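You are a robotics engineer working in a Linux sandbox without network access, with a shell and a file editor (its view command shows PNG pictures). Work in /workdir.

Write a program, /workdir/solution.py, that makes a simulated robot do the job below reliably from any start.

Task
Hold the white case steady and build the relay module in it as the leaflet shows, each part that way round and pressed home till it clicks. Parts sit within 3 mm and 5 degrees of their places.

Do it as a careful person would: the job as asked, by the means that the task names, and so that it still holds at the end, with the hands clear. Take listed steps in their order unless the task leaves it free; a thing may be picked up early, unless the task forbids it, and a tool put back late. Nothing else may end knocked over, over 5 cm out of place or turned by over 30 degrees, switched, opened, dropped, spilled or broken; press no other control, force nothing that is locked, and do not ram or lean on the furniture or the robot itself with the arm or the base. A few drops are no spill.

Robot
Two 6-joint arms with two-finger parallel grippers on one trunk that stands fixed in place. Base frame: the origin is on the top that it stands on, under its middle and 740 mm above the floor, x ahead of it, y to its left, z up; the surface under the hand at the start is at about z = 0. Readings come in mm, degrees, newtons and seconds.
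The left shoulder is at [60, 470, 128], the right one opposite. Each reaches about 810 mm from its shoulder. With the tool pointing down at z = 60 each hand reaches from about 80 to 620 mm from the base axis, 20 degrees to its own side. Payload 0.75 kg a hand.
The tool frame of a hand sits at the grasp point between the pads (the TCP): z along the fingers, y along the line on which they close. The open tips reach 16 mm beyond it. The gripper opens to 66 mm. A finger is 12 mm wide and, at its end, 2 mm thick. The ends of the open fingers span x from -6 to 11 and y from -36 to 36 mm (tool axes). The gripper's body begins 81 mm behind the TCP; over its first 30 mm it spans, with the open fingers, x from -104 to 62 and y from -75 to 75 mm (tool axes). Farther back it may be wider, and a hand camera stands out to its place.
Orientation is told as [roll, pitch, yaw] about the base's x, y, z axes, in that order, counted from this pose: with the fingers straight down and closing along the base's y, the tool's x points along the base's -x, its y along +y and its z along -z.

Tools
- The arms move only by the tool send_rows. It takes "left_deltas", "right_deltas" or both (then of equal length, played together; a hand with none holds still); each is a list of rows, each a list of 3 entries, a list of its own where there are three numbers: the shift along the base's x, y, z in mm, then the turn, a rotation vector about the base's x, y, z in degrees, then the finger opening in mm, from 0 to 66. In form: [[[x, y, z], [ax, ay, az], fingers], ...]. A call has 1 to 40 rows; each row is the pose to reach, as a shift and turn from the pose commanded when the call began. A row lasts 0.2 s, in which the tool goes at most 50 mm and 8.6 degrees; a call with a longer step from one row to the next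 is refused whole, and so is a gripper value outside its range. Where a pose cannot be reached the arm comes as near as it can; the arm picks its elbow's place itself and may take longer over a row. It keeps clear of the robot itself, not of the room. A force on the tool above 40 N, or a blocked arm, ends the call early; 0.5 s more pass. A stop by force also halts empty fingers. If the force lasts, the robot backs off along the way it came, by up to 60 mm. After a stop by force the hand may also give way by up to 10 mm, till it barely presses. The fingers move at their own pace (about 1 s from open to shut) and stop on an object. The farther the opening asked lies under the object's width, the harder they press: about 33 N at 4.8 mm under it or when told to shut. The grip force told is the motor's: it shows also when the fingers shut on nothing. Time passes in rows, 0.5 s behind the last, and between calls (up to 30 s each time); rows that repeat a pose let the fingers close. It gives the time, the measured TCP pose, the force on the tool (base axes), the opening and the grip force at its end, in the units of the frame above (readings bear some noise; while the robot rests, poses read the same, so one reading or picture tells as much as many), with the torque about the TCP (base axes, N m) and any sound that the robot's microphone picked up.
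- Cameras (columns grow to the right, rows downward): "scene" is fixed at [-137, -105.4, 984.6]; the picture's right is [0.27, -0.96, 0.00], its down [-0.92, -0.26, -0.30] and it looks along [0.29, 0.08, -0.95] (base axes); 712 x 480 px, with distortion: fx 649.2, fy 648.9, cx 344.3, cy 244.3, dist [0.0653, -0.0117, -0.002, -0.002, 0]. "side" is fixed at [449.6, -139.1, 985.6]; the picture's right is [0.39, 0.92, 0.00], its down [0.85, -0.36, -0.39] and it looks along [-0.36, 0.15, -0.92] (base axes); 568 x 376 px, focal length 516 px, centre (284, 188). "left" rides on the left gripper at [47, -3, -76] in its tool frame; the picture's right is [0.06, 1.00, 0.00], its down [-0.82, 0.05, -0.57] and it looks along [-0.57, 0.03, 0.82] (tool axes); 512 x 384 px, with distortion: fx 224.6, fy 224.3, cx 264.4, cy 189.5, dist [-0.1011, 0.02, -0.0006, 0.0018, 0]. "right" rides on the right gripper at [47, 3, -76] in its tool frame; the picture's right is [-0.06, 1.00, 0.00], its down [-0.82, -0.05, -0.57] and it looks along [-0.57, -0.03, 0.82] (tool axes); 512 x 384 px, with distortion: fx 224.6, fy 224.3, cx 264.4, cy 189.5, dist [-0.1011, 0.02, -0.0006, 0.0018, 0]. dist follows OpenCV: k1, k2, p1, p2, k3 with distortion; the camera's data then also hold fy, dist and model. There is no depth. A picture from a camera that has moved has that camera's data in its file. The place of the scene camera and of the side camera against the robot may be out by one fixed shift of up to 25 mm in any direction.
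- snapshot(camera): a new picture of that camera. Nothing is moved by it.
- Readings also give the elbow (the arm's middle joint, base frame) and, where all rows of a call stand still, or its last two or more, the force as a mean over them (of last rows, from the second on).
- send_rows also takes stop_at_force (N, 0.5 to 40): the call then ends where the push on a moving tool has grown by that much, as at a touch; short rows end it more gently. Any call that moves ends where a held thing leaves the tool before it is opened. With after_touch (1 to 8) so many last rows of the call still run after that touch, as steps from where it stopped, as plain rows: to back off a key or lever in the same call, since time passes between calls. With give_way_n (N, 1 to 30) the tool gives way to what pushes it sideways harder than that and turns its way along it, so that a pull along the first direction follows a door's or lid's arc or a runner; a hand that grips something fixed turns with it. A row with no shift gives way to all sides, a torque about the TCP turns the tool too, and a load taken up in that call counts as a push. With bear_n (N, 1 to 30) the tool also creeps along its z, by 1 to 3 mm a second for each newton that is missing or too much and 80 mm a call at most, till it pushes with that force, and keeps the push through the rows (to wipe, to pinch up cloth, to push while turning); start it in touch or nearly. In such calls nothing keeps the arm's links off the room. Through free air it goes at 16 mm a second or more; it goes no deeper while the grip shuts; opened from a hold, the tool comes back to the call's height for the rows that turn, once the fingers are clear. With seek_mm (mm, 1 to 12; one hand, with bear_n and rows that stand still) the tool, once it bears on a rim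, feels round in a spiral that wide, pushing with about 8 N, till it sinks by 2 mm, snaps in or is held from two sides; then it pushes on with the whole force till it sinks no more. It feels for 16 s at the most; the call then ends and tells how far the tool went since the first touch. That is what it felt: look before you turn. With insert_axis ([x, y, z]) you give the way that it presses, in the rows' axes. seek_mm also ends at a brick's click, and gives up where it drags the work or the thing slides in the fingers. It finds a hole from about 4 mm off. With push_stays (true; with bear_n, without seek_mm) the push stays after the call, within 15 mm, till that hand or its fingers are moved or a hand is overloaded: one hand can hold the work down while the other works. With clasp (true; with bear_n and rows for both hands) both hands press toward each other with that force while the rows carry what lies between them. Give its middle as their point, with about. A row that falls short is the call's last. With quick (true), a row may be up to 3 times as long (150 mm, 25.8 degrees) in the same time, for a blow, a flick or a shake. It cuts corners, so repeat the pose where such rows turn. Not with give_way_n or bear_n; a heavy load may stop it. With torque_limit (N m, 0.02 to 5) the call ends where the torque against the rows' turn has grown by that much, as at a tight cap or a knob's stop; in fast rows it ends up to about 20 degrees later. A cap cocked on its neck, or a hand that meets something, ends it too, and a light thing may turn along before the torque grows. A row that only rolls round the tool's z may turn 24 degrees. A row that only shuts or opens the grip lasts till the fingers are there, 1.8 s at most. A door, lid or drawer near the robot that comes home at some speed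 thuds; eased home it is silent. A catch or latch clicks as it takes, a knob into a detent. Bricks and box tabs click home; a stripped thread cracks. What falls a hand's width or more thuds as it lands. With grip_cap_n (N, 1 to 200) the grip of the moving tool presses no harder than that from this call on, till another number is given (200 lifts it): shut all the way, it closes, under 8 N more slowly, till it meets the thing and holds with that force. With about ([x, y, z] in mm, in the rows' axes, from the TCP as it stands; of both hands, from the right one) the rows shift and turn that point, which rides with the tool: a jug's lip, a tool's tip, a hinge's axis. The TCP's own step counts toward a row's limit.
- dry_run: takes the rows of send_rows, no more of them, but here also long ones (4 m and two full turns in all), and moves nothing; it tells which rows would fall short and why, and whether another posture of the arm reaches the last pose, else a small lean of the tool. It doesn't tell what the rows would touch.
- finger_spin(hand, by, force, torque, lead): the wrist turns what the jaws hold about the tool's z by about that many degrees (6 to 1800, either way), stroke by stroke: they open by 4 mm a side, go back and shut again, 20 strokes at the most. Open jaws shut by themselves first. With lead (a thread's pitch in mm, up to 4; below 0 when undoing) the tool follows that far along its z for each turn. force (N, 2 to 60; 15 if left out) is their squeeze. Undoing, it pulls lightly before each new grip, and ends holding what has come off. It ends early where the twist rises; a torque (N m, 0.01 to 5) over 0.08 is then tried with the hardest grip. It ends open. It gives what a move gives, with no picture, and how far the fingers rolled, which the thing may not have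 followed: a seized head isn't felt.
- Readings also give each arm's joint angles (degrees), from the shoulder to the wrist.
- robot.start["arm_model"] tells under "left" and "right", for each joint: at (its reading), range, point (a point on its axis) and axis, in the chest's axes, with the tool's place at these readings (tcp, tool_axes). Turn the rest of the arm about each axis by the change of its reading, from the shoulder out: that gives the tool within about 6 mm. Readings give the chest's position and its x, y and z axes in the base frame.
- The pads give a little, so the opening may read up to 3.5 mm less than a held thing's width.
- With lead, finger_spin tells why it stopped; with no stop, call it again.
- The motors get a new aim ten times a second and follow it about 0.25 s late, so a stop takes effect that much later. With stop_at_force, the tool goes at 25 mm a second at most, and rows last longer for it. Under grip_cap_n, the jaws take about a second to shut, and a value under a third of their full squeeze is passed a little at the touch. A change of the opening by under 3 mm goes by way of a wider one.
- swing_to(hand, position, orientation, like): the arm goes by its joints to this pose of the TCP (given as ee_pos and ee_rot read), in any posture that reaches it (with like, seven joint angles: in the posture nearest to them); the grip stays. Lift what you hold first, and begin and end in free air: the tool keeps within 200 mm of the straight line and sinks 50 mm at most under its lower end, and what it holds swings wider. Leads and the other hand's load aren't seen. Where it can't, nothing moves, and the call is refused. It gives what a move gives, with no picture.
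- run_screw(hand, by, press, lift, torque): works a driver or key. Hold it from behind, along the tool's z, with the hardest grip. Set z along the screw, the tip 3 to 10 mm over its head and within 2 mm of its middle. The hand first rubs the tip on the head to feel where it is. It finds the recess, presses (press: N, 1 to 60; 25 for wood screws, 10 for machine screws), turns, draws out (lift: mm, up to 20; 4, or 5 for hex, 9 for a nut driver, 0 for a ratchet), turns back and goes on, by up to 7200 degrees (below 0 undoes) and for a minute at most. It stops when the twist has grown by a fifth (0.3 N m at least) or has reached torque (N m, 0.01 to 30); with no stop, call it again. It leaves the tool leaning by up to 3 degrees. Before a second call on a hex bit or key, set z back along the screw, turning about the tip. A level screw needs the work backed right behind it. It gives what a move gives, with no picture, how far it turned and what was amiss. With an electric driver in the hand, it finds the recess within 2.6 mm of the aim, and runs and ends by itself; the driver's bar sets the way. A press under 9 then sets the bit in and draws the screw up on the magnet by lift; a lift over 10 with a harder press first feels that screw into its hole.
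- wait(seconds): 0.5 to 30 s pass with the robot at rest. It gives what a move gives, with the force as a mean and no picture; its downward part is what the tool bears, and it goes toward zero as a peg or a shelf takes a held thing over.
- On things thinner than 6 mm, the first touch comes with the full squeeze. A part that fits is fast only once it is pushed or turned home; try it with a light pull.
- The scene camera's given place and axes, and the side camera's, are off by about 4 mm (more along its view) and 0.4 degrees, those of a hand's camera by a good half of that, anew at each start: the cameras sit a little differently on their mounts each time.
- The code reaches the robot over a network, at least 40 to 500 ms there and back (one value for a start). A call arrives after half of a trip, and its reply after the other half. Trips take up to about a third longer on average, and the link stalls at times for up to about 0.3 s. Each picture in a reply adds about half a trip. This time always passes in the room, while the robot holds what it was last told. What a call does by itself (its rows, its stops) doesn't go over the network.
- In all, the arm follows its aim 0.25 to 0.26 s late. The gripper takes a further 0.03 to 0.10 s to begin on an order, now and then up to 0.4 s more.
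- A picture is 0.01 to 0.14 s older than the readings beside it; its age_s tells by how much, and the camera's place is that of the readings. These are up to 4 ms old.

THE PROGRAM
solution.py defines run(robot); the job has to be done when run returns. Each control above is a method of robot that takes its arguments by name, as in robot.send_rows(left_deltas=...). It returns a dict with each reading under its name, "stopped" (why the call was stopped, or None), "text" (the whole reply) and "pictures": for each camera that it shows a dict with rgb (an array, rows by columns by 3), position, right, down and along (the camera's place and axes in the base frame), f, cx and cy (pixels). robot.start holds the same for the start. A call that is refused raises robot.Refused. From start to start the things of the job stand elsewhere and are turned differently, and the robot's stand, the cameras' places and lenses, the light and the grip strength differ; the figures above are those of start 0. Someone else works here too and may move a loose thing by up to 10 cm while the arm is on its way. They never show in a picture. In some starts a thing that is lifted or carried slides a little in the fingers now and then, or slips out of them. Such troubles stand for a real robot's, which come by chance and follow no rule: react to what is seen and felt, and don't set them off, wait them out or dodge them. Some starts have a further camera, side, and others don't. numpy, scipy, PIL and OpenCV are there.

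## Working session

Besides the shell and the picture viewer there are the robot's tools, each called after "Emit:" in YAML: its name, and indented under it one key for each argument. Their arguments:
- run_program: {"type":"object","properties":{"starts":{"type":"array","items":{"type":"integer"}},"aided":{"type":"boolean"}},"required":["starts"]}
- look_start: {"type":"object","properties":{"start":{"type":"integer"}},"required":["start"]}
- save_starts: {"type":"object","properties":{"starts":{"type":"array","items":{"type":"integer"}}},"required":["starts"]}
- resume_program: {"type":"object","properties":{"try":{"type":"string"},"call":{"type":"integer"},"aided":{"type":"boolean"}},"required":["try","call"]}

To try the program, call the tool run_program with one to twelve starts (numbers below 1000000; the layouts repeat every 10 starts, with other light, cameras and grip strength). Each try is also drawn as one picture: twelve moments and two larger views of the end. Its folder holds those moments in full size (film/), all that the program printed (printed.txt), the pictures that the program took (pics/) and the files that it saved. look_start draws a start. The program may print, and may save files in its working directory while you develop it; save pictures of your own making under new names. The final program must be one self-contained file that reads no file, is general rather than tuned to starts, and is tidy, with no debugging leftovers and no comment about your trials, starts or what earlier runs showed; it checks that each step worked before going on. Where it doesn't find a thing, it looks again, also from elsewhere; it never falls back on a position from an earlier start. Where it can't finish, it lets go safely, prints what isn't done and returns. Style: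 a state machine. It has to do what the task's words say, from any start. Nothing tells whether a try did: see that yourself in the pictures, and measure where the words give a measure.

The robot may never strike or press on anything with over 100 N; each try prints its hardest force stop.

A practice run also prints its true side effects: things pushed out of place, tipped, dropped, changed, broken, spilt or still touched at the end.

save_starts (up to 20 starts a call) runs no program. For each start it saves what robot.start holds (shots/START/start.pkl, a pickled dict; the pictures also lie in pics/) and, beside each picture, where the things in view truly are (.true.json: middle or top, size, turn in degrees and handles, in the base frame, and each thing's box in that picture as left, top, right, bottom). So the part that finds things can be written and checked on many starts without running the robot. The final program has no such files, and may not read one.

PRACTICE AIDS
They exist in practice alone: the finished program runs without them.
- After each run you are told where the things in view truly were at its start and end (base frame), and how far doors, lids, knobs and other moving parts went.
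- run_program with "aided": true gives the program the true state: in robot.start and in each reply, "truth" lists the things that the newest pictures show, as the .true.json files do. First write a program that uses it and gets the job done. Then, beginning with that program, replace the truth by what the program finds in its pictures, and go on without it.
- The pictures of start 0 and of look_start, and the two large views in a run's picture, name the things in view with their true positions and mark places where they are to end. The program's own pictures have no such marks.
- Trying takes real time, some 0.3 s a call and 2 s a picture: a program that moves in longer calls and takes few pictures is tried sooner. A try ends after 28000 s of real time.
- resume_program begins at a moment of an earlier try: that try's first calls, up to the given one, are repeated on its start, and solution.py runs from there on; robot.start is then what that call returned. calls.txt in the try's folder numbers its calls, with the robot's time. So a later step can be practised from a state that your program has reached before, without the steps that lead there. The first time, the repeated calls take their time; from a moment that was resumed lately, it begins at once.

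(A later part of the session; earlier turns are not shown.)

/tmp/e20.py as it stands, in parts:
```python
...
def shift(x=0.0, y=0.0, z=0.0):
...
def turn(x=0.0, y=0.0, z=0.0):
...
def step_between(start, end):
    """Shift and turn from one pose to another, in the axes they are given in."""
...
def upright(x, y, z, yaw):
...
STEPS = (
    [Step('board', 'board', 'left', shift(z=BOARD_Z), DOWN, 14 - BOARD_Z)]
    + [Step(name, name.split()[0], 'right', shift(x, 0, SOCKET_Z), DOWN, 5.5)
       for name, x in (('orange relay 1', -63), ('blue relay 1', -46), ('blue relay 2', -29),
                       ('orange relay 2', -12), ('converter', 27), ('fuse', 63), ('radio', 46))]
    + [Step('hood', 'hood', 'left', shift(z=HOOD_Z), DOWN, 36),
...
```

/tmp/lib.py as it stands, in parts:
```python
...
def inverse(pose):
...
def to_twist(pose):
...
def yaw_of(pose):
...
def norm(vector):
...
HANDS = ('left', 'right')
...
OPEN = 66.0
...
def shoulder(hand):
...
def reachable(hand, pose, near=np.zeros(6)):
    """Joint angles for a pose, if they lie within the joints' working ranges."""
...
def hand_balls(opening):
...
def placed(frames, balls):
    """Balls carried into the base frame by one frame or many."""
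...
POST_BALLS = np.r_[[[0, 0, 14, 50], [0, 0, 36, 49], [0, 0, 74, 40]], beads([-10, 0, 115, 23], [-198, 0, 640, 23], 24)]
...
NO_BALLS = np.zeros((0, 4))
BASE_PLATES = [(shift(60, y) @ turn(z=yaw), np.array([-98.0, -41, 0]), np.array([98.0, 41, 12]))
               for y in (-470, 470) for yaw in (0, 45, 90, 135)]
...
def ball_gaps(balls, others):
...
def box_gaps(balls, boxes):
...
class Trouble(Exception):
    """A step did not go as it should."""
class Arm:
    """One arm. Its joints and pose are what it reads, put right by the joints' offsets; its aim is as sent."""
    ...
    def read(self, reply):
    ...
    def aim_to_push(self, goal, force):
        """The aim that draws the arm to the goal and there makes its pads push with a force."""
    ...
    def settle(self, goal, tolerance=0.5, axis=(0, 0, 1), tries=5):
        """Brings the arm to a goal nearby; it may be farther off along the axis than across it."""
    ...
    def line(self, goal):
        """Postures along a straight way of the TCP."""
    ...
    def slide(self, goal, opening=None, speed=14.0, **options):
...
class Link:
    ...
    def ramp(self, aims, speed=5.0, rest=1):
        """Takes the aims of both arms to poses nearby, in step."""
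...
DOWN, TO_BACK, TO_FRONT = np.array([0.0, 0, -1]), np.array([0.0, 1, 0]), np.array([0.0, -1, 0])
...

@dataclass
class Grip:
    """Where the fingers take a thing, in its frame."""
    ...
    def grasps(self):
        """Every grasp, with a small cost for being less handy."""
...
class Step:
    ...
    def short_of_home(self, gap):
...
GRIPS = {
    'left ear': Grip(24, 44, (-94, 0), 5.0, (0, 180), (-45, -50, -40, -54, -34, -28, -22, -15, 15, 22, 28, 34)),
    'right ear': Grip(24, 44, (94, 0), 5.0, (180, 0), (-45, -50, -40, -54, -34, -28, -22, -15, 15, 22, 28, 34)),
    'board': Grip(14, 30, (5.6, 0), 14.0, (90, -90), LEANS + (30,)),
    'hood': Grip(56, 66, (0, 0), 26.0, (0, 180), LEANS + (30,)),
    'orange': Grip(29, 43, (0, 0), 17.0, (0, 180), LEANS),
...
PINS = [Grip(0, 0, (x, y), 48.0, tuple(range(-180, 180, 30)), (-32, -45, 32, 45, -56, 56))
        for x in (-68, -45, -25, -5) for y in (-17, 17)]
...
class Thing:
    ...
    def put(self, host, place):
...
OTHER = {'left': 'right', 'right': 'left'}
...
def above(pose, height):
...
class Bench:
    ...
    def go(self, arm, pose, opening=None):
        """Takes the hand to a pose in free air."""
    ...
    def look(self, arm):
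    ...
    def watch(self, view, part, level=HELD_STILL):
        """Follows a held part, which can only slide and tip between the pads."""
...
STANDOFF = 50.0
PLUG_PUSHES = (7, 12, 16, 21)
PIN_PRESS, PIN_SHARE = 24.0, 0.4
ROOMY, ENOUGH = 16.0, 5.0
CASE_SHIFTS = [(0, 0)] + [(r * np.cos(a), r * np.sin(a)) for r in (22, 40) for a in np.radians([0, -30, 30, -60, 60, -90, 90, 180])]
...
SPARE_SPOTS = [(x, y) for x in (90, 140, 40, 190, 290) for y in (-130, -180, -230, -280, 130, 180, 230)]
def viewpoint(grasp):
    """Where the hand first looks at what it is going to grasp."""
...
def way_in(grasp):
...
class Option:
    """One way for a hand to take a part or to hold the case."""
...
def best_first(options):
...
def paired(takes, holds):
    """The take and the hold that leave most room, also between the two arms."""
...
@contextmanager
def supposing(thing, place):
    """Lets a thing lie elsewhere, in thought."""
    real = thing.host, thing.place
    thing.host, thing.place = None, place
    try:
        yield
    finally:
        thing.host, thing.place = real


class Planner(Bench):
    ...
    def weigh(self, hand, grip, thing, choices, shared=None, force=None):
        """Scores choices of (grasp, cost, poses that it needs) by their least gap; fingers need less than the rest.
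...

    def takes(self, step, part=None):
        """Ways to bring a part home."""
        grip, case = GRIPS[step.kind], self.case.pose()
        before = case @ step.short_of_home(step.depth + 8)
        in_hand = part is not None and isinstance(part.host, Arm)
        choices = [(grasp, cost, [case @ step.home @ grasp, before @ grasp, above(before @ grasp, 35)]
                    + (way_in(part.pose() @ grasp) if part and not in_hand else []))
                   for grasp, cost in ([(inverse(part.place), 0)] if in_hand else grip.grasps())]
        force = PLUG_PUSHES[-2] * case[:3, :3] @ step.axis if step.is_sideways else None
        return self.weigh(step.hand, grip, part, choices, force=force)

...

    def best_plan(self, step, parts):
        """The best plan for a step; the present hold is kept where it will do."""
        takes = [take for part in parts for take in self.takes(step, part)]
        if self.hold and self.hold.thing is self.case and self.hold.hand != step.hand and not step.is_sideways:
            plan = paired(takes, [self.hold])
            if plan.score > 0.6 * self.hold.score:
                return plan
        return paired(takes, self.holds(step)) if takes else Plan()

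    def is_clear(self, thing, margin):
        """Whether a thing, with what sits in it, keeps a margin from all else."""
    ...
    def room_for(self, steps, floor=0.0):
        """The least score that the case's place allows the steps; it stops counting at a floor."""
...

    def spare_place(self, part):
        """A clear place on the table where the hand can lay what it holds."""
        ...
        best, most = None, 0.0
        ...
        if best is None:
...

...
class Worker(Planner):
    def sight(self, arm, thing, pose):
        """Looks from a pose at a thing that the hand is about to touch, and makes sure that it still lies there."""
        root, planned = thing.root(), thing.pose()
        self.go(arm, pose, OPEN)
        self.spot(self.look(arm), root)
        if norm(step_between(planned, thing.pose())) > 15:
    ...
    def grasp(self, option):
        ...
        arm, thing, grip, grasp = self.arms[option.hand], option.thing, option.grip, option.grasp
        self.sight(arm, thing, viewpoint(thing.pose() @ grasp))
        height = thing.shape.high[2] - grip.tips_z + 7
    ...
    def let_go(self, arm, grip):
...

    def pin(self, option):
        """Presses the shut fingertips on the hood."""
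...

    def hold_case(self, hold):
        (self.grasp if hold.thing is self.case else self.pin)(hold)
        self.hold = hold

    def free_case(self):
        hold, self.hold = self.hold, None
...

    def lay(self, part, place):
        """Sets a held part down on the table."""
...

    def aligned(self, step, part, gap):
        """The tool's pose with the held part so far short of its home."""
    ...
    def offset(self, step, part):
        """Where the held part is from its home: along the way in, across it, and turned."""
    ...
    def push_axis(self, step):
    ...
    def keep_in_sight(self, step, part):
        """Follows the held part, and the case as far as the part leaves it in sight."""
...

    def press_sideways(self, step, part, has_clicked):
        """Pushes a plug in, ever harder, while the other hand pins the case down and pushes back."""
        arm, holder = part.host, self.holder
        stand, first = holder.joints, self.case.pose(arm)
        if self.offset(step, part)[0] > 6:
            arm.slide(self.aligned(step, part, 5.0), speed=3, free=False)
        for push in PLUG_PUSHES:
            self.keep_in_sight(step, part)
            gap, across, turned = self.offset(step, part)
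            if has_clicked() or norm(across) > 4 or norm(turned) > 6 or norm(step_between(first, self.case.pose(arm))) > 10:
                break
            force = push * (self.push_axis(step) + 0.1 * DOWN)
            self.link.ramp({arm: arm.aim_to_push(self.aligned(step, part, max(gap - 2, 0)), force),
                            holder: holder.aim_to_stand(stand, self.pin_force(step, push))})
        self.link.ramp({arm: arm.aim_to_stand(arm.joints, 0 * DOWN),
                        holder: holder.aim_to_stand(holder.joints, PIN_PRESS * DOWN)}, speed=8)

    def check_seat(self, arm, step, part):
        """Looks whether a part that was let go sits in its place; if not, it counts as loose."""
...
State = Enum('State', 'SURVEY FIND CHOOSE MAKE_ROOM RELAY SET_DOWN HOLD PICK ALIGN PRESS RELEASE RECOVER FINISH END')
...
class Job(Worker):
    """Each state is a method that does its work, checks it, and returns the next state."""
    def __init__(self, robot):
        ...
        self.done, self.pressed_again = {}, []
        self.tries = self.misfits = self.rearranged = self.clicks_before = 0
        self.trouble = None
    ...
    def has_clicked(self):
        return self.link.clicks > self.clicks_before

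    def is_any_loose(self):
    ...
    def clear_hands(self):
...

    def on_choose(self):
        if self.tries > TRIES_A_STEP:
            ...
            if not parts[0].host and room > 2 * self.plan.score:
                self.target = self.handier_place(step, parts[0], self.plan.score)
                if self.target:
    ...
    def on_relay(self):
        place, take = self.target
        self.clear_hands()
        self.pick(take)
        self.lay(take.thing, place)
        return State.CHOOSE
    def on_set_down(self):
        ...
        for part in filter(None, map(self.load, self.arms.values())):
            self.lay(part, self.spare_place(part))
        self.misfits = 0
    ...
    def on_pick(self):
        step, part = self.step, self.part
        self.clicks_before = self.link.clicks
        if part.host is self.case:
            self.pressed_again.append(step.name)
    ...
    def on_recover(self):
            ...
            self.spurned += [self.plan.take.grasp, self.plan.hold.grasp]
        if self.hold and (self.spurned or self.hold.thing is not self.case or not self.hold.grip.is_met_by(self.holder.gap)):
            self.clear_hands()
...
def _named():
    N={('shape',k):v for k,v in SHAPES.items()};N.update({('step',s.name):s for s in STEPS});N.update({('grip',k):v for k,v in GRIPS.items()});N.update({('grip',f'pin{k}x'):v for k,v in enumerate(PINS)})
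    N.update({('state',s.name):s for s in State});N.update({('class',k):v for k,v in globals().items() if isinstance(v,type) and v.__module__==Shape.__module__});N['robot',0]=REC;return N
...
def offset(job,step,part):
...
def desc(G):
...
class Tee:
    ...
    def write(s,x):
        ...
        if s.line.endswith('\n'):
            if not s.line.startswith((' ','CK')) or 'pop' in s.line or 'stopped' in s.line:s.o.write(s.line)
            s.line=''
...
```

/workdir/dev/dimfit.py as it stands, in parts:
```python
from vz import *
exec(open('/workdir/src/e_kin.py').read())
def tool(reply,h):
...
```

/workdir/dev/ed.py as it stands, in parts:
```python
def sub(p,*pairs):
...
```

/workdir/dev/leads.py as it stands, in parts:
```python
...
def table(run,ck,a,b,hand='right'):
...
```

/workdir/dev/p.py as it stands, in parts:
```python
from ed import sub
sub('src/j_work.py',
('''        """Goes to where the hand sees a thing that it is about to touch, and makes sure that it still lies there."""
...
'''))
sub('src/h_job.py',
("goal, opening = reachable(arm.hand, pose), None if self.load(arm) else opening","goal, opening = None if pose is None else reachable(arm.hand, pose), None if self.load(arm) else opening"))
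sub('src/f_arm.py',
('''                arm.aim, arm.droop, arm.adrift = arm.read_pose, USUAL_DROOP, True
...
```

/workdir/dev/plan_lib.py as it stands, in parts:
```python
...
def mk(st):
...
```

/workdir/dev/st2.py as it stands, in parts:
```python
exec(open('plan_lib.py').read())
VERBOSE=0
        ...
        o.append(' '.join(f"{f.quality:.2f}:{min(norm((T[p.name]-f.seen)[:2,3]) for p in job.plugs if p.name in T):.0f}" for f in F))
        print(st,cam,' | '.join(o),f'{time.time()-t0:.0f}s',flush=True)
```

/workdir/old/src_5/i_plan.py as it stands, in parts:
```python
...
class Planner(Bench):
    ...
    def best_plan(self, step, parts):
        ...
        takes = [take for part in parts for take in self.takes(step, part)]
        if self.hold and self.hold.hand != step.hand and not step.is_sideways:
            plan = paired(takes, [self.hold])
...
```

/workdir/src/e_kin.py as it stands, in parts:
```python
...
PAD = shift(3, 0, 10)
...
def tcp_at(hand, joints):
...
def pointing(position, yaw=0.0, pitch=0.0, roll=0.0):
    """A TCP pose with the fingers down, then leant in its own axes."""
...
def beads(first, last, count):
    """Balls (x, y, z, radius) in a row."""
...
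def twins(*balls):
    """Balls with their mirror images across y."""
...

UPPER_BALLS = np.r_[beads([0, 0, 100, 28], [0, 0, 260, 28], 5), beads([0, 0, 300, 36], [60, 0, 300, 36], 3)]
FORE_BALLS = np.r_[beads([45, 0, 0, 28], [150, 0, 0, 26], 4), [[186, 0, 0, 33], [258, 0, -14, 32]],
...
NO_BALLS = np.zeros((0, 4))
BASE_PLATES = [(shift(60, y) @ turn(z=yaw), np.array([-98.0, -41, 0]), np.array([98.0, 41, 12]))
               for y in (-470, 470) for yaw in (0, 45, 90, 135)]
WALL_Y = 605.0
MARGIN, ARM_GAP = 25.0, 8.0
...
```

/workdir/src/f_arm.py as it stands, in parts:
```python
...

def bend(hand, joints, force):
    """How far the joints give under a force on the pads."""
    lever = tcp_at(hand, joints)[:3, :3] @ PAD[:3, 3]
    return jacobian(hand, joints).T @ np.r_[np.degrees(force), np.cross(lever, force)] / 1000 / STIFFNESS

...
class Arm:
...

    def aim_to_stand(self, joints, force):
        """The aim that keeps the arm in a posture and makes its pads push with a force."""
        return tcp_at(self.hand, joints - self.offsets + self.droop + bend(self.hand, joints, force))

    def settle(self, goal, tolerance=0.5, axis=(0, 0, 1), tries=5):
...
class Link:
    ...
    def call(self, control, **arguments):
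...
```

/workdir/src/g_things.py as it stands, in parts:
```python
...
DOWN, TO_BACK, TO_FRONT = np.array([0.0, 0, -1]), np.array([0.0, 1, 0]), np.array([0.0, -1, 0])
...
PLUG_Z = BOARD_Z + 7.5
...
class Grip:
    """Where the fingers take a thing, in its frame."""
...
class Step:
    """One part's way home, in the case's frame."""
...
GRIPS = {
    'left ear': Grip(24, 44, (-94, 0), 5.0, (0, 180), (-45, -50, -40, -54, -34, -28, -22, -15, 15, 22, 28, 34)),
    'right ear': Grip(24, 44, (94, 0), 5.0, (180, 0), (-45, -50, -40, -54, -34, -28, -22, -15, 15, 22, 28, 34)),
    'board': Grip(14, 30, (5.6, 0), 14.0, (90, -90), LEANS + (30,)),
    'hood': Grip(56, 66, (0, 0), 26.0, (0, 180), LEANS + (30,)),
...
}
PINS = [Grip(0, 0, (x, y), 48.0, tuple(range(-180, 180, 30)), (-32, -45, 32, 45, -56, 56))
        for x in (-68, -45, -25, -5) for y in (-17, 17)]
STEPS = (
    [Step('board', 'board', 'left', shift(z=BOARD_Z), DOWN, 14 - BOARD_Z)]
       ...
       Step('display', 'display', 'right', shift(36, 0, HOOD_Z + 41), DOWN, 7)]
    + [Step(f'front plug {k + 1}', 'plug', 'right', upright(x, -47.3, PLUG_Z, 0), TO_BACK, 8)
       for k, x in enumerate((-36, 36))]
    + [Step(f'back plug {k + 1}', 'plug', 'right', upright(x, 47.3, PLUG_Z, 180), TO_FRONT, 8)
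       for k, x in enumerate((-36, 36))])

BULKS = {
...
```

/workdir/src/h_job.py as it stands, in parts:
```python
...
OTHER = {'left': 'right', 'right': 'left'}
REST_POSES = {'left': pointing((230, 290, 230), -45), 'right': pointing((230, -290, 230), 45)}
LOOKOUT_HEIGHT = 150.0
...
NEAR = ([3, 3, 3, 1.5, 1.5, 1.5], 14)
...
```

View /workdir/runs/036_start33/film.png

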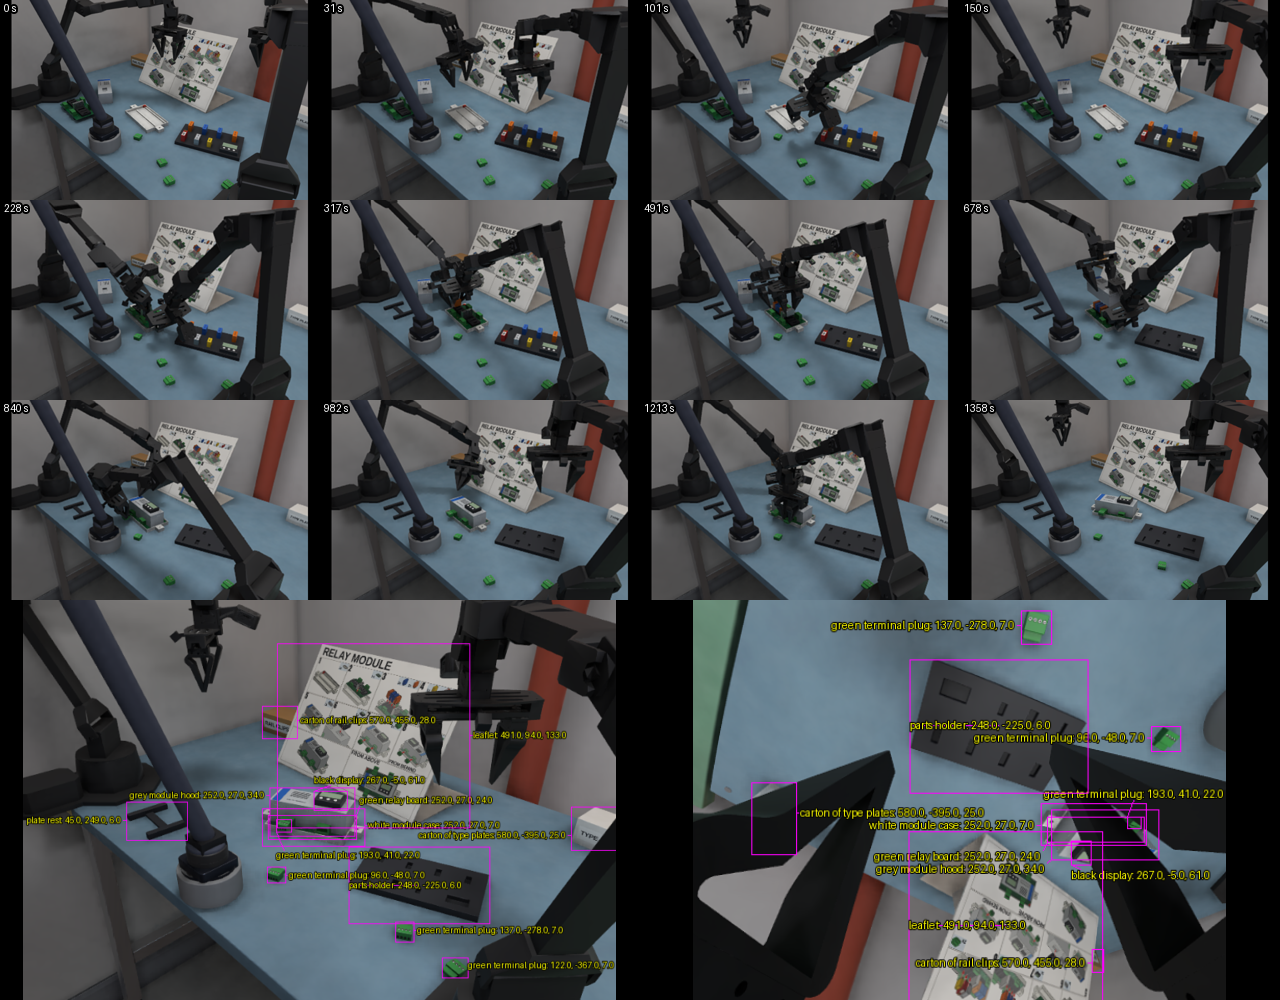

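```bash
cd /workdir; cp -r src old/src_6; cat dev/ed.py
python - <<'E'
import sys;sys.path.insert(0,'dev')
from ed import sub
sub('src/e_kin.py',
("UPPER_BALLS = np.r_[beads([0, 0, 100, 28], [0, 0, 260, 28], 5), beads([0, 0, 300, 36], [60, 0, 300, 36], 3)]",
 "UPPER_BALLS = np.r_[beads([0, 0, 100, 28], [0, 0, 260, 28], 5), twins([0, 28, 300, 26], [60, 22, 300, 28])]"),
("WALL_Y = 605.0","WALL_Y = 597.0"),
("""BASE_PLATES = [(shift(60, y) @ turn(z=yaw), np.array([-98.0, -41, 0]), np.array([98.0, 41, 12]))
               for y in (-470, 470) for yaw in (0, 45, 90, 135)]""",
"""BASE_PLATES = [(shift(60, y) @ turn(z=yaw), np.array([-98.0, -41, 0]), np.array([98.0, 41, 70]))
               for y in (-470, 470) for yaw in (0, 45, 90, 135)]"""))
sub('src/h_job.py',("REST_POSES = {'left': pointing((230, 290, 230), -45), 'right': pointing((230, -290, 230), 45)}",
"REST_POSES = {'left': pointing((285, 300, 215), -45), 'right': pointing((230, -290, 230), 45)}"))
sub('src/f_arm.py',
('''def bend(hand, joints, force):
    """How far the joints give under a force on the pads."""
    lever = tcp_at(hand, joints)[:3, :3] @ PAD[:3, 3]
''','''def bend(hand, joints, force, point=None):
    """How far the joints give under a force at the pads, or at a point of what they hold."""
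    pose = tcp_at(hand, joints)
    lever = ((pose @ PAD)[:3, 3] if point is None else point) - pose[:3, 3]
'''),
('''    def aim_to_stand(self, joints, force):
        """The aim that keeps the arm in a posture and makes its pads push with a force."""
        return tcp_at(self.hand, joints - self.offsets + self.droop + bend(self.hand, joints, force))
''','''    def aim_to_stand(self, joints, force=np.zeros(3), point=None):
        """The aim that keeps the arm in a posture while it pushes with a force."""
        return tcp_at(self.hand, joints - self.offsets + self.droop + bend(self.hand, joints, force, point))

    def may_reach(self, pose, opening):
        """Asks the robot, which keeps its hands off its own body by a margin, whether a pose is allowed."""
        step = step_between(self.aim, pose)
        reply = self.link.call('dry_run', **{self.hand + '_deltas': [[step[:3].tolist(), step[3:].tolist(), opening]]})
        return 'no clear posture' not in reply['text']
'''))
sub('src/g_things.py',
("""    'left ear': Grip(24, 44, (-94, 0), 5.0, (0, 180), (-45, -50, -40, -54, -34, -28, -22, -15, 15, 22, 28, 34)),
    'right ear': Grip(24, 44, (94, 0), 5.0, (180, 0), (-45, -50, -40, -54, -34, -28, -22, -15, 15, 22, 28, 34)),
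""","""    'left ear': Grip(24, 44, (-89.3, 0), 4.0, (0, 180), (-45, -50, -40, -54, -34, -28, -22, 22, 28, 34)),
    'right ear': Grip(24, 44, (89.3, 0), 4.0, (180, 0), (-45, -50, -40, -54, -34, -28, -22, 22, 28, 34)),
"""),
("""PINS = [Grip(0, 0, (x, y), 48.0, tuple(range(-180, 180, 30)), (-32, -45, 32, 45, -56, 56))
        for x in (-68, -45, -25, -5) for y in (-17, 17)]
""","""LENGTHWISE = [Grip(26, 36, (x, 0), 4.0, (0, 180, -10, 10, 170, -170), (-36, 24, 32)) for x in (-5, 5)]
"""),
("""    + [Step(f'front plug {k + 1}', 'plug', 'right', upright(x, -47.3, PLUG_Z, 0), TO_BACK, 8)
       for k, x in enumerate((-36, 36))]
    + [Step(f'back plug {k + 1}', 'plug', 'right', upright(x, 47.3, PLUG_Z, 180), TO_FRONT, 8)
       for k, x in enumerate((-36, 36))])
""","""    + [Step('front left plug', 'plug', 'right', upright(-36, -47.3, PLUG_Z, 0), TO_BACK, 8),
       Step('front right plug', 'plug', 'left', upright(36, -47.3, PLUG_Z, 0), TO_BACK, 8),
       Step('back right plug', 'plug', 'left', upright(36, 47.3, PLUG_Z, 180), TO_FRONT, 8),
       Step('back left plug', 'plug', 'right', upright(-36, 47.3, PLUG_Z, 180), TO_FRONT, 8)])
"""))
E
grep -n "PINS" -r dev/*.py src | cut -c1-120
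```

```text
def sub(p,*pairs):
    p='/workdir/'+p;s=open(p).read()
    for a,b in pairs:
        assert s.count(a)>=1,(p,a);s=s.replace(a,b)
    open(p,'w').write(s)
dev/exp_head.py:17:    N={('shape',k):v for k,v in SHAPES.items()};N.update({('step',s.name):s for s in STEPS});N.update
src/i_plan.py:118:        for grip in PINS:
```

```bash
cd /workdir; python - <<'E'
import sys,re;sys.path.insert(0,'dev')
from ed import sub
def cut(p,a,b,new=''):
    s=open(p).read();i=s.index(a);j=s.index(b,i) if b else len(s);open(p,'w').write(s[:i]+new+s[j:])
P='src/i_plan.py'
sub(P,("PLUG_PUSHES = (7, 12, 16, 21)\nPIN_PRESS, PIN_SHARE = 24.0, 0.4\n","PLUG_PUSHES = (6, 9, 12, 15, 18, 21)\n"),
('''def supposing(thing, place):
    """Lets a thing lie elsewhere, in thought."""
    real = thing.host, thing.place
    thing.host, thing.place = None, place''','''def supposing(thing, place, host=None):
    """Lets a thing lie elsewhere, in thought."""
    real = thing.host, thing.place
    thing.host, thing.place = host, place'''))
cut(P,"    def takes(self, step, part=None):","    def best_plan(",'''    def is_allowed(self, option):
        """Whether the robot lets a hand take a thing where it lies, which may be close to the robot's feet."""
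        pose = option.thing.pose() @ option.grasp
        balls = placed(pose, hand_balls(option.grip.opening))
        gap = min(box_gaps(balls, BASE_PLATES).min(), ball_gaps(balls, POST_BALLS[:2]).min())
        return gap > 35 or self.arms[option.hand].may_reach(pose, option.grip.opening)

    def push(self, step):
        """The force that a step needs sideways."""
        return PLUG_PUSHES[3] * self.case.pose()[:3, :3] @ step.axis if step.is_sideways else None

    def takes(self, step, part=None):
        """Ways to bring a part home."""
        grip, case = GRIPS[step.kind], self.case.pose()
        before = case @ step.short_of_home(step.depth + 8)
        in_hand = part is not None and isinstance(part.host, Arm)
        choices = [(grasp, cost, [case @ step.home @ grasp, before @ grasp, above(before @ grasp, 35)]
                    + (way_in(part.pose() @ grasp) if part and not in_hand else []))
                   for grasp, cost in ([(inverse(part.place), 0)] if in_hand else grip.grasps())]
        options = self.weigh(step.hand, grip, part, choices, force=self.push(step))
        return list(filter(self.is_allowed, options)) if part and not part.host else options

    def picks(self, part):
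        """Ways for either hand to take a part, only to lay it elsewhere."""
        options = []
        for hand, grip in itertools.product(HANDS, [GRIPS[part.kind]] + LENGTHWISE * (part.kind == 'plug')):
            choices = [(grasp, cost + 0.4 * (grip in LENGTHWISE), way_in(part.pose() @ grasp)) for grasp, cost in grip.grasps()]
            options += self.weigh(hand, grip, part, choices)
        return list(itertools.islice(filter(self.is_allowed, best_first(options)), 6))

    def ear_holds(self, hand, *places, force=None):
        grip = GRIPS[hand + ' ear']
        choices = [(grasp, cost / 3, [pose for place in places for pose in way_in(place @ grasp)]) for grasp, cost in grip.grasps()]
        return self.weigh(hand, grip, self.case, choices, 1, force)

    def holds(self, step):
        return self.ear_holds(OTHER[step.hand], self.case.pose(), force=-self.push(step) if step.is_sideways else None)

''')
sub(P,("        if self.hold and self.hold.thing is self.case and self.hold.hand != step.hand and not step.is_sideways:",
       "        if self.hold and self.hold.hand != step.hand and not step.is_sideways:"))
cut(P,"    def spare_place(self, part):",None,'''    def free_places(self, part):
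        """Where a part may be laid, as host and place, spot by spot: a plug on the fitted hood, or else on the table."""
        hood, here, yaws = self.things['hood'], part.pose(), range(0, 360, 30)
        if part.kind == 'plug' and hood.host is self.case and not any(plug.host is hood for plug in self.plugs):
            yield [(hood, upright(-22, 0, hood.shape.high[2], yaw)) for yaw in yaws]
        for spot in sorted(SPARE_SPOTS, key=lambda spot: norm(here[:2, 3] - spot)):
            places = []
            for place in [upright(*spot, 0, yaw_of(here) + yaw) for yaw in yaws]:
                with supposing(part, place):
                    places += [(None, place)] * bool(self.is_clear(part, 30))
            yield places

    def laying(self, pick, host, place):
        """The score for laying a part down with the grasp that took it."""
        part = pick.thing
        with supposing(part, place, host):
            options = self.weigh(pick.hand, pick.grip, part, [(pick.grasp, 0, way_in(part.pose() @ pick.grasp))])
        return options[0].score if options else 0.0

    def spare_place(self, part):
        """A place where the hand can lay what it holds."""
        pick = Option(ROOMY, part.host.hand, GRIPS[part.kind], inverse(part.place), part, NO_BALLS)
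        for places in self.free_places(part):
            best = max(places, key=lambda place: self.laying(pick, *place), default=None)
            if best and self.laying(pick, *best) > ENOUGH:
                return best
        raise Trouble(f'there is no room to lay the {part.name} down')

    def handier_place(self, step, parts, score):
        """A way to take one of the parts, the most awkward first, and a place from which it is easier to bring home."""
        holds, most, best = self.holds(step), 1.5 * score, None
        for picks in sorted(filter(None, map(self.picks, parts)), key=lambda picks: picks[0].score):
            part = picks[0].thing
            for places in self.free_places(part):
                for host, place in places:
                    with supposing(part, place, host):
                        onward = paired(self.takes(step, part), holds).score
                    for pick in picks if onward > most else []:
                        score = onward * pick.score * self.laying(pick, host, place) / ROOMY ** 2
                        if score > most:
                            most, best = score, (pick, host, place)
                if best and most > 0.3 * picks[0].score * self.room_for([step]) / ROOMY:
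                    break
            if best:
                return best
        return None
''')
sub('src/g_things.py',("@dataclass\nclass Grip:","@dataclass(eq=False)\nclass Grip:"))
P='src/j_work.py'
cut(P,"    def pin(self, option):","    def free_case(",'''    def hold_case(self, hold):
        self.grasp(hold)
        self.hold = hold

''')
sub(P,('''    def sight(self, arm, thing, pose):
        """Looks from a pose at a thing that the hand is about to touch, and makes sure that it still lies there."""
        root, planned = thing.root(), thing.pose()
        self.go(arm, pose, OPEN)
''','''    def sight(self, arm, thing, grasp):
        """Looks at a thing that the hand is about to grasp, and makes sure that it still lies there."""
        root, planned = thing.root(), thing.pose()
        self.go(arm, viewpoint(planned @ grasp), OPEN)
'''),("self.sight(arm, thing, viewpoint(thing.pose() @ grasp))","self.sight(arm, thing, grasp)"))
cut(P,"    def lay(self, part, place):","    def aligned(",'''    def lay(self, part, host, place):
        """Sets a held part down, on the table or on another thing."""
        arm = part.host

        def goal(height):
            return above((host.pose(arm) if host else np.eye(4)) @ place @ inverse(part.place), height)

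        self.go(arm, goal(STANDOFF))
        view = self.look(arm)
        self.watch(view, part)
        if host:
            self.spot(view, host.root())
        arm.slide(goal(7))
        arm.settle(goal(6), 1.5, tries=2)
        arm.slide(goal(-2), speed=3, free=False)
        part.put(host, place)
        part.floor = 0.0
        self.let_go(arm, GRIPS[part.kind])

''')
cut(P,"    def press_sideways(","    def check_seat(",'''    def press_sideways(self, step, part, has_clicked):
        """Pushes a plug in, ever harder, while the other hand pushes back as hard."""
        arm, holder = part.host, self.holder
        stand, first = holder.joints, self.case.pose(arm)
        if self.offset(step, part)[0] > 6:
            arm.slide(self.aligned(step, part, 5.0), speed=3, free=False)
        for push in PLUG_PUSHES:
            self.keep_in_sight(step, part)
            gap, across, turned = self.offset(step, part)
            if has_clicked() or norm(across) > 4 or norm(turned) > 6 or norm(step_between(first, self.case.pose(arm))) > 18:
                break
            force = push * self.push_axis(step)
            self.link.ramp({arm: arm.aim_to_push(self.aligned(step, part, max(gap - 2, 0)), force + 0.7 * DOWN),
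                            holder: holder.aim_to_stand(stand, -force, part.pose()[:3, 3])})
        self.link.ramp({arm: arm.aim_to_stand(arm.joints), holder: holder.aim_to_stand(holder.joints)}, speed=8)
        self.keep_in_sight(step, part)

''')
P='src/k_job.py'
sub(P,('''        return self.link.clicks > self.clicks_before
''','''        """Whether the part has clicked; a latch that lets go and takes again also clicks."""
        clicks, pops = self.link.clicks - self.clicks_before, self.link.pops - self.pops_before
        return clicks > pops or (clicks > 0 and self.offset(self.step, self.part)[0] < 3)
'''),("self.rearranged = self.clicks_before = 0","self.rearranged = self.clicks_before = self.pops_before = 0"),
("        self.clicks_before = self.link.clicks\n","        self.clicks_before, self.pops_before = self.link.clicks, self.link.pops\n"),
("self.handier_place(step, parts[0], self.plan.score)","self.handier_place(step, parts, self.plan.score)"),
("""        place, take = self.target
        self.clear_hands()
        self.pick(take)
        self.lay(take.thing, place)""","""        pick, host, place = self.target
        self.clear_hands()
        self.pick(pick)
        self.lay(pick.thing, host, place)"""),
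("self.lay(part, self.spare_place(part))","self.lay(part, *self.spare_place(part))"),
("(self.spurned or self.hold.thing is not self.case or not","(self.spurned or not"))
sub('dev/exp_head.py',("enumerate(PINS)","enumerate(LENGTHWISE)"),
("            if not s.line.startswith((' ','CK')) or 'pop' in s.line or 'stopped' in s.line:","            if not s.line.startswith((' ','CK')) or 'pop' in s.line or ('stopped' in s.line and 'seek' not in s.line and 'sank' not in s.line):"))
E
cat > dev/plan_test.py <<'E'
exec(open('plan_lib.py').read())
def may(arm,pose,op):
    B=placed(pose,hand_balls(op));a=np.linalg.norm(B[:,:2]-shoulder(arm.hand)[:2],axis=1)-104;b=B[:,2]-79
    return (np.hypot(np.maximum(a,0),np.maximum(b,0))-B[:,3]).min()>10 and ball_gaps(B,POST_BALLS[:2]).min()>12
Arm.may_reach=may
for st in eval(sys.argv[1]):
    job=mk(st);out=[];t0=time.time();job.berth=job.case.pose().copy()
    while len(job.done)<14:
        try:s=Job.__dict__['on_choose'].__closure__[0].cell_contents(job)
        except Trouble as t:out.append(str(t));break
        if s is State.MAKE_ROOM:out.append(f'ROOM{step_between(job.berth,job.target[0])[[0,1,5]].round()} {job.target[1].hand} {job.target[1].score:.0f}');job.case.place=job.target[0];job.hold=None
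        elif s is State.RELAY:p,h,pl=job.target;out.append(f'RELAY{"hood" if h else ""}{to_twist(pl)[[0,1,5]].round()} {p.score:.0f} {desc(p.grasp)}');p.thing.put(h,pl);job.hold=None
        else:
            P=job.plan;out.append(f'{job.step.name[:3]} {P.score:.0f}'+(f'[{desc(P.take.grasp)} {desc(P.hold.grasp)} e{reachable(P.take.hand,job.case.pose()@job.step.home@P.take.grasp)[2]:.0f}]' if job.step.is_sideways else '')+('' if P.hold is job.hold else 'H'));job.hold=P.hold;job.part.put(job.case,job.step.home);job.done[job.step.name]=job.part;job.link.clicks+=1;job.rearranged=0
    print(st,' '.join(out),f'{time.time()-t0:.0f}s',flush=True)
E
OUT=/tmp/lib.py sh dev/mkexp.sh; cd dev; (timeout 500 python plan_test.py "range(0,10,2)" > /tmp/p0.txt 2>&1 & timeout 500 python plan_test.py "range(1,10,2)" > /tmp/p1.txt 2>&1; wait); sort /tmp/p0.txt /tmp/p1.txt; grep -h "stopped" ../runs/036_start30/trace.txt | head -3 | cut -c1-300
```

```text
0 boa 12H ora 13H blu 13 blu 14 ora 16 con 16 fus 16 rad 16 hoo 15H dis 16H ROOM[ 11. -19. -10.] right 16 fro 8[y90p-6 y0p-54 e74]H RELAYhood[-22.   0.   0.] 9 y0p24 fro 9[y90p-24 y180p-45 e69]H RELAYhood[-22.   0.   0.] 16 y90p-0 bac 6[y90p-12 y180p-45 e73]H bac 6[y-90p-0 y0p-54 e49]H 8s
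1 boa 9H ora 13H blu 13 blu 13 ora 14 con 15 fus 15 rad 15 hoo 11H dis 16H ROOM[35. 20. 10.] left 15 fro 12[y90p-6 y0p-54 e62]H there is no room to put the front right plug in 7s
2 boa 13H ora 13H blu 14 blu 14 ora 15 con 15 fus 15 rad 15 hoo 15H dis 16H fro 13[y90p-6 y0p-54 e81]H ROOM[ 11. -19. -19.] right 16 RELAYhood[-22.   0.   0.] 16 y90p-0 fro 12[y-90p24 y180p-45 e63]H RELAYhood[-22.   0.   0.] 16 y90p-0 bac 15[y90p-18 y180p-45 e63]H bac 8[y-90p-0 y0p-54 e55]H 8s
3 ROOM[  0.   0. -10.] left 16 boa 12H ora 13H blu 14 blu 14 ora 15 con 15 fus 15 rad 15 hoo 12H dis 16H fro 9[y90p-30 y0p-50 e40]H RELAYhood[-22.   0.   0.] 9 y-10p24 fro 12[y90p-12 y180p-54 e92]H RELAYhood[-22.   0.   0.] 16 y90p-0 bac 8[y-90p-0 y180p-54 e65]H bac 14[y90p-18 y0p-50 e58]H 2s
4 boa 15H ora 13H blu 14 blu 14 ora 15 con 15 fus 15 rad 15 hoo 15H dis 16H ROOM[ 35. -20. -19.] right 16 fro 13[y90p-6 y0p-54 e78]H RELAYhood[-22.   0.   0.] 10 y180p-36 fro 12[y-90p24 y180p-45 e64]H RELAYhood[-22.   0.   0.] 16 y90p-0 bac 14[y90p-18 y180p-45 e65]H bac 7[y-90p-0 y0p-54 e54]H 7s
5 boa 13H ora 13H blu 14 blu 14 ora 15 con 15 fus 15 rad 15 hoo 15H dis 16H ROOM[19. 11.  0.] left 16 RELAYhood[-22.   0.  60.] 16 y90p-0 fro 5[y-90p24 y0p-50 e41]H ROOM[20. 35.  0.] left 16 RELAYhood[-22.   0.  90.] 16 y90p-6 fro 8[y-90p-0 y180p-54 e96]H RELAYhood[-22.   0.  90.] 16 y90p-6 bac 11[y90p-24 y180p-54 e61]H bac 9[y90p-18 y0p-50 e49]H 9s
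6 boa 13H ora 10H blu 11 blu 11 ora 12 con 13 fus 13 rad 13 hoo 15H dis 16H fro 13[y90p-6 y0p-54 e73]H RELAYhood[-22.   0.   0.] 16 y-90p-0 fro 9[y90p-24 y180p-45 e68]H RELAYhood[-22.   0.   0.] 16 y-90p-0 bac 15[y90p-18 y180p-45 e79]H ROOM[  0. -40. -10.] right 16 bac 9[y-90p-0 y0p-54 e62]H 4s
7 ROOM[  0.   0. -10.] left 16 boa 14H ora 13H blu 13 blu 14 ora 14 con 15 fus 15 rad 15 hoo 15H dis 16H ROOM[  0. -40. -10.] right 16 fro 6[y90p-24 y0p-45 e47]H RELAYhood[-22.   0.   0.] 12 y90p16 fro 13[y90p-6 y180p-54 e88]H RELAYhood[-22.   0.   0.] 16 y90p-0 bac 7[y-90p-0 y180p-54 e61]H bac 14[y90p-18 y0p-50 e66]H 7s
8 boa 13H ora 12H blu 13 blu 13 ora 14 con 14 fus 15 rad 15 hoo 13H dis 16H fro 8[y90p-6 y0p-54 e75]H ROOM[22.  0. 10.] right 16 RELAYhood[-22.   0.   0.] 16 y90p-0 fro 9[y-90p24 y180p-45 e64]H RELAYhood[-22.   0.   0.] 16 y90p-0 bac 11[y90p-18 y180p-45 e55]H bac 8[y-90p-0 y0p-54 e60]H 6s
9 boa 13H ora 12H blu 13 blu 14 ora 14 con 15 fus 15 rad 15 hoo 16H dis 16H ROOM[ 35. -20.  19.] right 13 RELAYhood[-22.   0.  30.] 16 y90p-0 fro 11[y-90p24 y0p-45 e59]H RELAYhood[-22.   0.   0.] 16 y90p-0 fro 11[y90p-6 y180p-54 e82]H RELAYhood[-22.   0.   0.] 16 y90p-0 bac 9[y-90p-0 y180p-54 e61]H bac 13[y90p-18 y0p-45 e55]H 6s
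  ! 484 ['the right tool went since the first touch: [1.3, 1.5, -0.7]', 'stopped in row 3 (right hand): it sank and bears again, or is held from two sides; the commanded pose is now the measured one']
```

```bash
cd /workdir/dev; cat > q.py <<'E'
exec(open('plan_lib.py').read())
job=mk(5)
for s in STEPS[:10]:job.things[s.name].put(job.case,s.home)
for t in job.plugs+[job.tray]:t.root().place=shift(900,900)
job.things['leaflet'].place=upright(490,0,0,-90)
for x in (150,175,200):
  for y in (0,30):
    for yaw in (-110,-90,-70):
      job.case.place=upright(x,y,0,yaw);o=[]
      for step in STEPS[10:]:
        T=job.takes(step);H=job.holds(step);P=paired(T,H)
        o.append(f"{P.score:2.0f}(t{P.take.score:2.0f} h{P.hold.score:2.0f} g{ball_gaps(P.take.balls,P.hold.balls).min():2.0f}) {desc(P.take.grasp):8} {desc(P.hold.grasp):8} e{reachable(P.take.hand,job.case.pose()@step.home@P.take.grasp)[2]:.0f}" if P.take else f'none {len(T)} {len(H)}'.ljust(38))
      print(x,y,yaw,' | '.join(o))
E
timeout 280 python q.py
```

```text
150 0 -110  1(t 5 h16 g 9) y-90p16  y0p-45   e60 | none 1 10                              |  7(t16 h13 g12) y-90p-0  y180p-54 e61 | 15(t15 h16 g18) y90p-18  y0p-45   e73
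150 0 -90  2(t 4 h13 g14) y90p-6   y0p-54   e74 |  2(t 4 h13 g14) y90p-6   y180p-54 e74 | 13(t13 h16 g18) y90p-24  y180p-50 e55 | 13(t13 h16 g18) y90p-24  y0p-50   e55
150 0 -70 none 1 10                              |  1(t 5 h16 g 9) y-90p16  y180p-45 e60 | 15(t15 h16 g18) y90p-18  y180p-45 e73 |  7(t16 h13 g12) y-90p-0  y0p-54   e61
150 30 -110  3(t 4 h16 g16) y-90p24  y0p-50   e38 |  0(t 3 h13 g 8) y-90p-6  y180p-54 e87 | 10(t12 h16 g15) y-90p16  y180p-50 e59 | 14(t15 h16 g17) y90p-18  y0p-50   e62
150 30 -90 11(t16 h13 g15) y-90p-0  y0p-54   e62 |  0(t 1 h13 g 6) y90p-0   y180p-54 e83 | 14(t14 h16 g19) y90p-24  y180p-50 e67 |  8(t 9 h16 g17) y90p-24  y0p-50   e39
150 30 -70  1(t 3 h13 g10) y90p-0   y0p-54   e70 |  2(t16 h13 g 7) y-90p-0  y180p-54 e78 | 15(t15 h16 g19) y90p-18  y180p-45 e82 |  5(t13 h13 g11) y-90p-0  y0p-54   e46
175 0 -110  8(t14 h16 g12) y90p-24  y0p-45   e57 |  5(t 6 h13 g17) y90p-6   y180p-54 e82 |  7(t16 h13 g12) y-90p-0  y180p-54 e58 | 15(t15 h16 g17) y90p-18  y0p-45   e69
175 0 -90  9(t16 h13 g13) y90p-6   y0p-54   e73 |  9(t16 h13 g13) y90p-6   y180p-54 e73 | 12(t12 h16 g17) y90p-24  y180p-50 e50 | 12(t12 h16 g17) y90p-24  y0p-50   e50
175 0 -70  5(t 6 h13 g17) y90p-6   y0p-54   e82 |  8(t14 h16 g12) y90p-24  y180p-45 e57 | 15(t15 h16 g17) y90p-18  y180p-45 e69 |  7(t16 h13 g12) y-90p-0  y0p-54   e58
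175 30 -110  6(t 7 h16 g15) y-90p24  y0p-50   e39 | 12(t16 h13 g16) y90p-6   y180p-54 e91 |  8(t12 h13 g15) y90p-24  y180p-54 e48 | 14(t14 h16 g16) y90p-18  y0p-50   e58
175 30 -90 10(t16 h13 g14) y-90p-0  y0p-54   e61 |  5(t 9 h13 g13) y90p-6   y180p-54 e83 | 14(t14 h16 g18) y90p-24  y180p-50 e63 |  7(t14 h13 g13) y-90p-0  y0p-54   e49
175 30 -70  7(t 9 h13 g18) y90p-6   y0p-54   e72 | 10(t14 h16 g14) y90p-24  y180p-45 e70 | 15(t15 h16 g19) y90p-18  y180p-45 e79 |  5(t13 h13 g11) y-90p-0  y0p-54   e42
200 0 -110 12(t13 h16 g19) y90p-30  y0p-50   e55 | 12(t16 h13 g17) y90p-6   y180p-54 e82 |  7(t15 h13 g12) y-90p-0  y180p-54 e55 | 14(t15 h16 g17) y90p-18  y0p-50   e65
200 0 -90  8(t10 h13 g18) y90p-24  y0p-54   e75 |  8(t10 h13 g18) y90p-24  y180p-54 e75 | 10(t12 h16 g15) y90p-18  y180p-50 e48 | 10(t12 h16 g15) y90p-18  y0p-50   e48
200 0 -70 12(t16 h13 g17) y90p-6   y0p-54   e82 | 12(t13 h16 g19) y90p-30  y180p-50 e55 | 14(t15 h16 g17) y90p-18  y180p-50 e65 |  7(t15 h13 g12) y-90p-0  y0p-54   e55
200 30 -110  6(t 7 h16 g15) y-90p24  y0p-45   e38 | 12(t15 h13 g19) y90p-12  y180p-54 e94 |  7(t16 h13 g12) y-90p-0  y180p-54 e67 | 12(t12 h16 g19) y90p-24  y0p-45   e51
200 30 -90 11(t14 h13 g18) y90p-24  y0p-54   e64 |  8(t16 h13 g13) y90p-6   y180p-54 e82 | 13(t14 h16 g17) y90p-24  y180p-50 e57 |  6(t13 h13 g12) y-90p-0  y0p-54   e45
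200 30 -70 13(t16 h13 g18) y90p-6   y0p-54   e71 | 13(t14 h16 g18) y90p-30  y180p-50 e68 | 15(t15 h16 g19) y90p-18  y180p-45 e74 |  2(t 7 h13 g 9) y90p-0   y0p-54   e40
```

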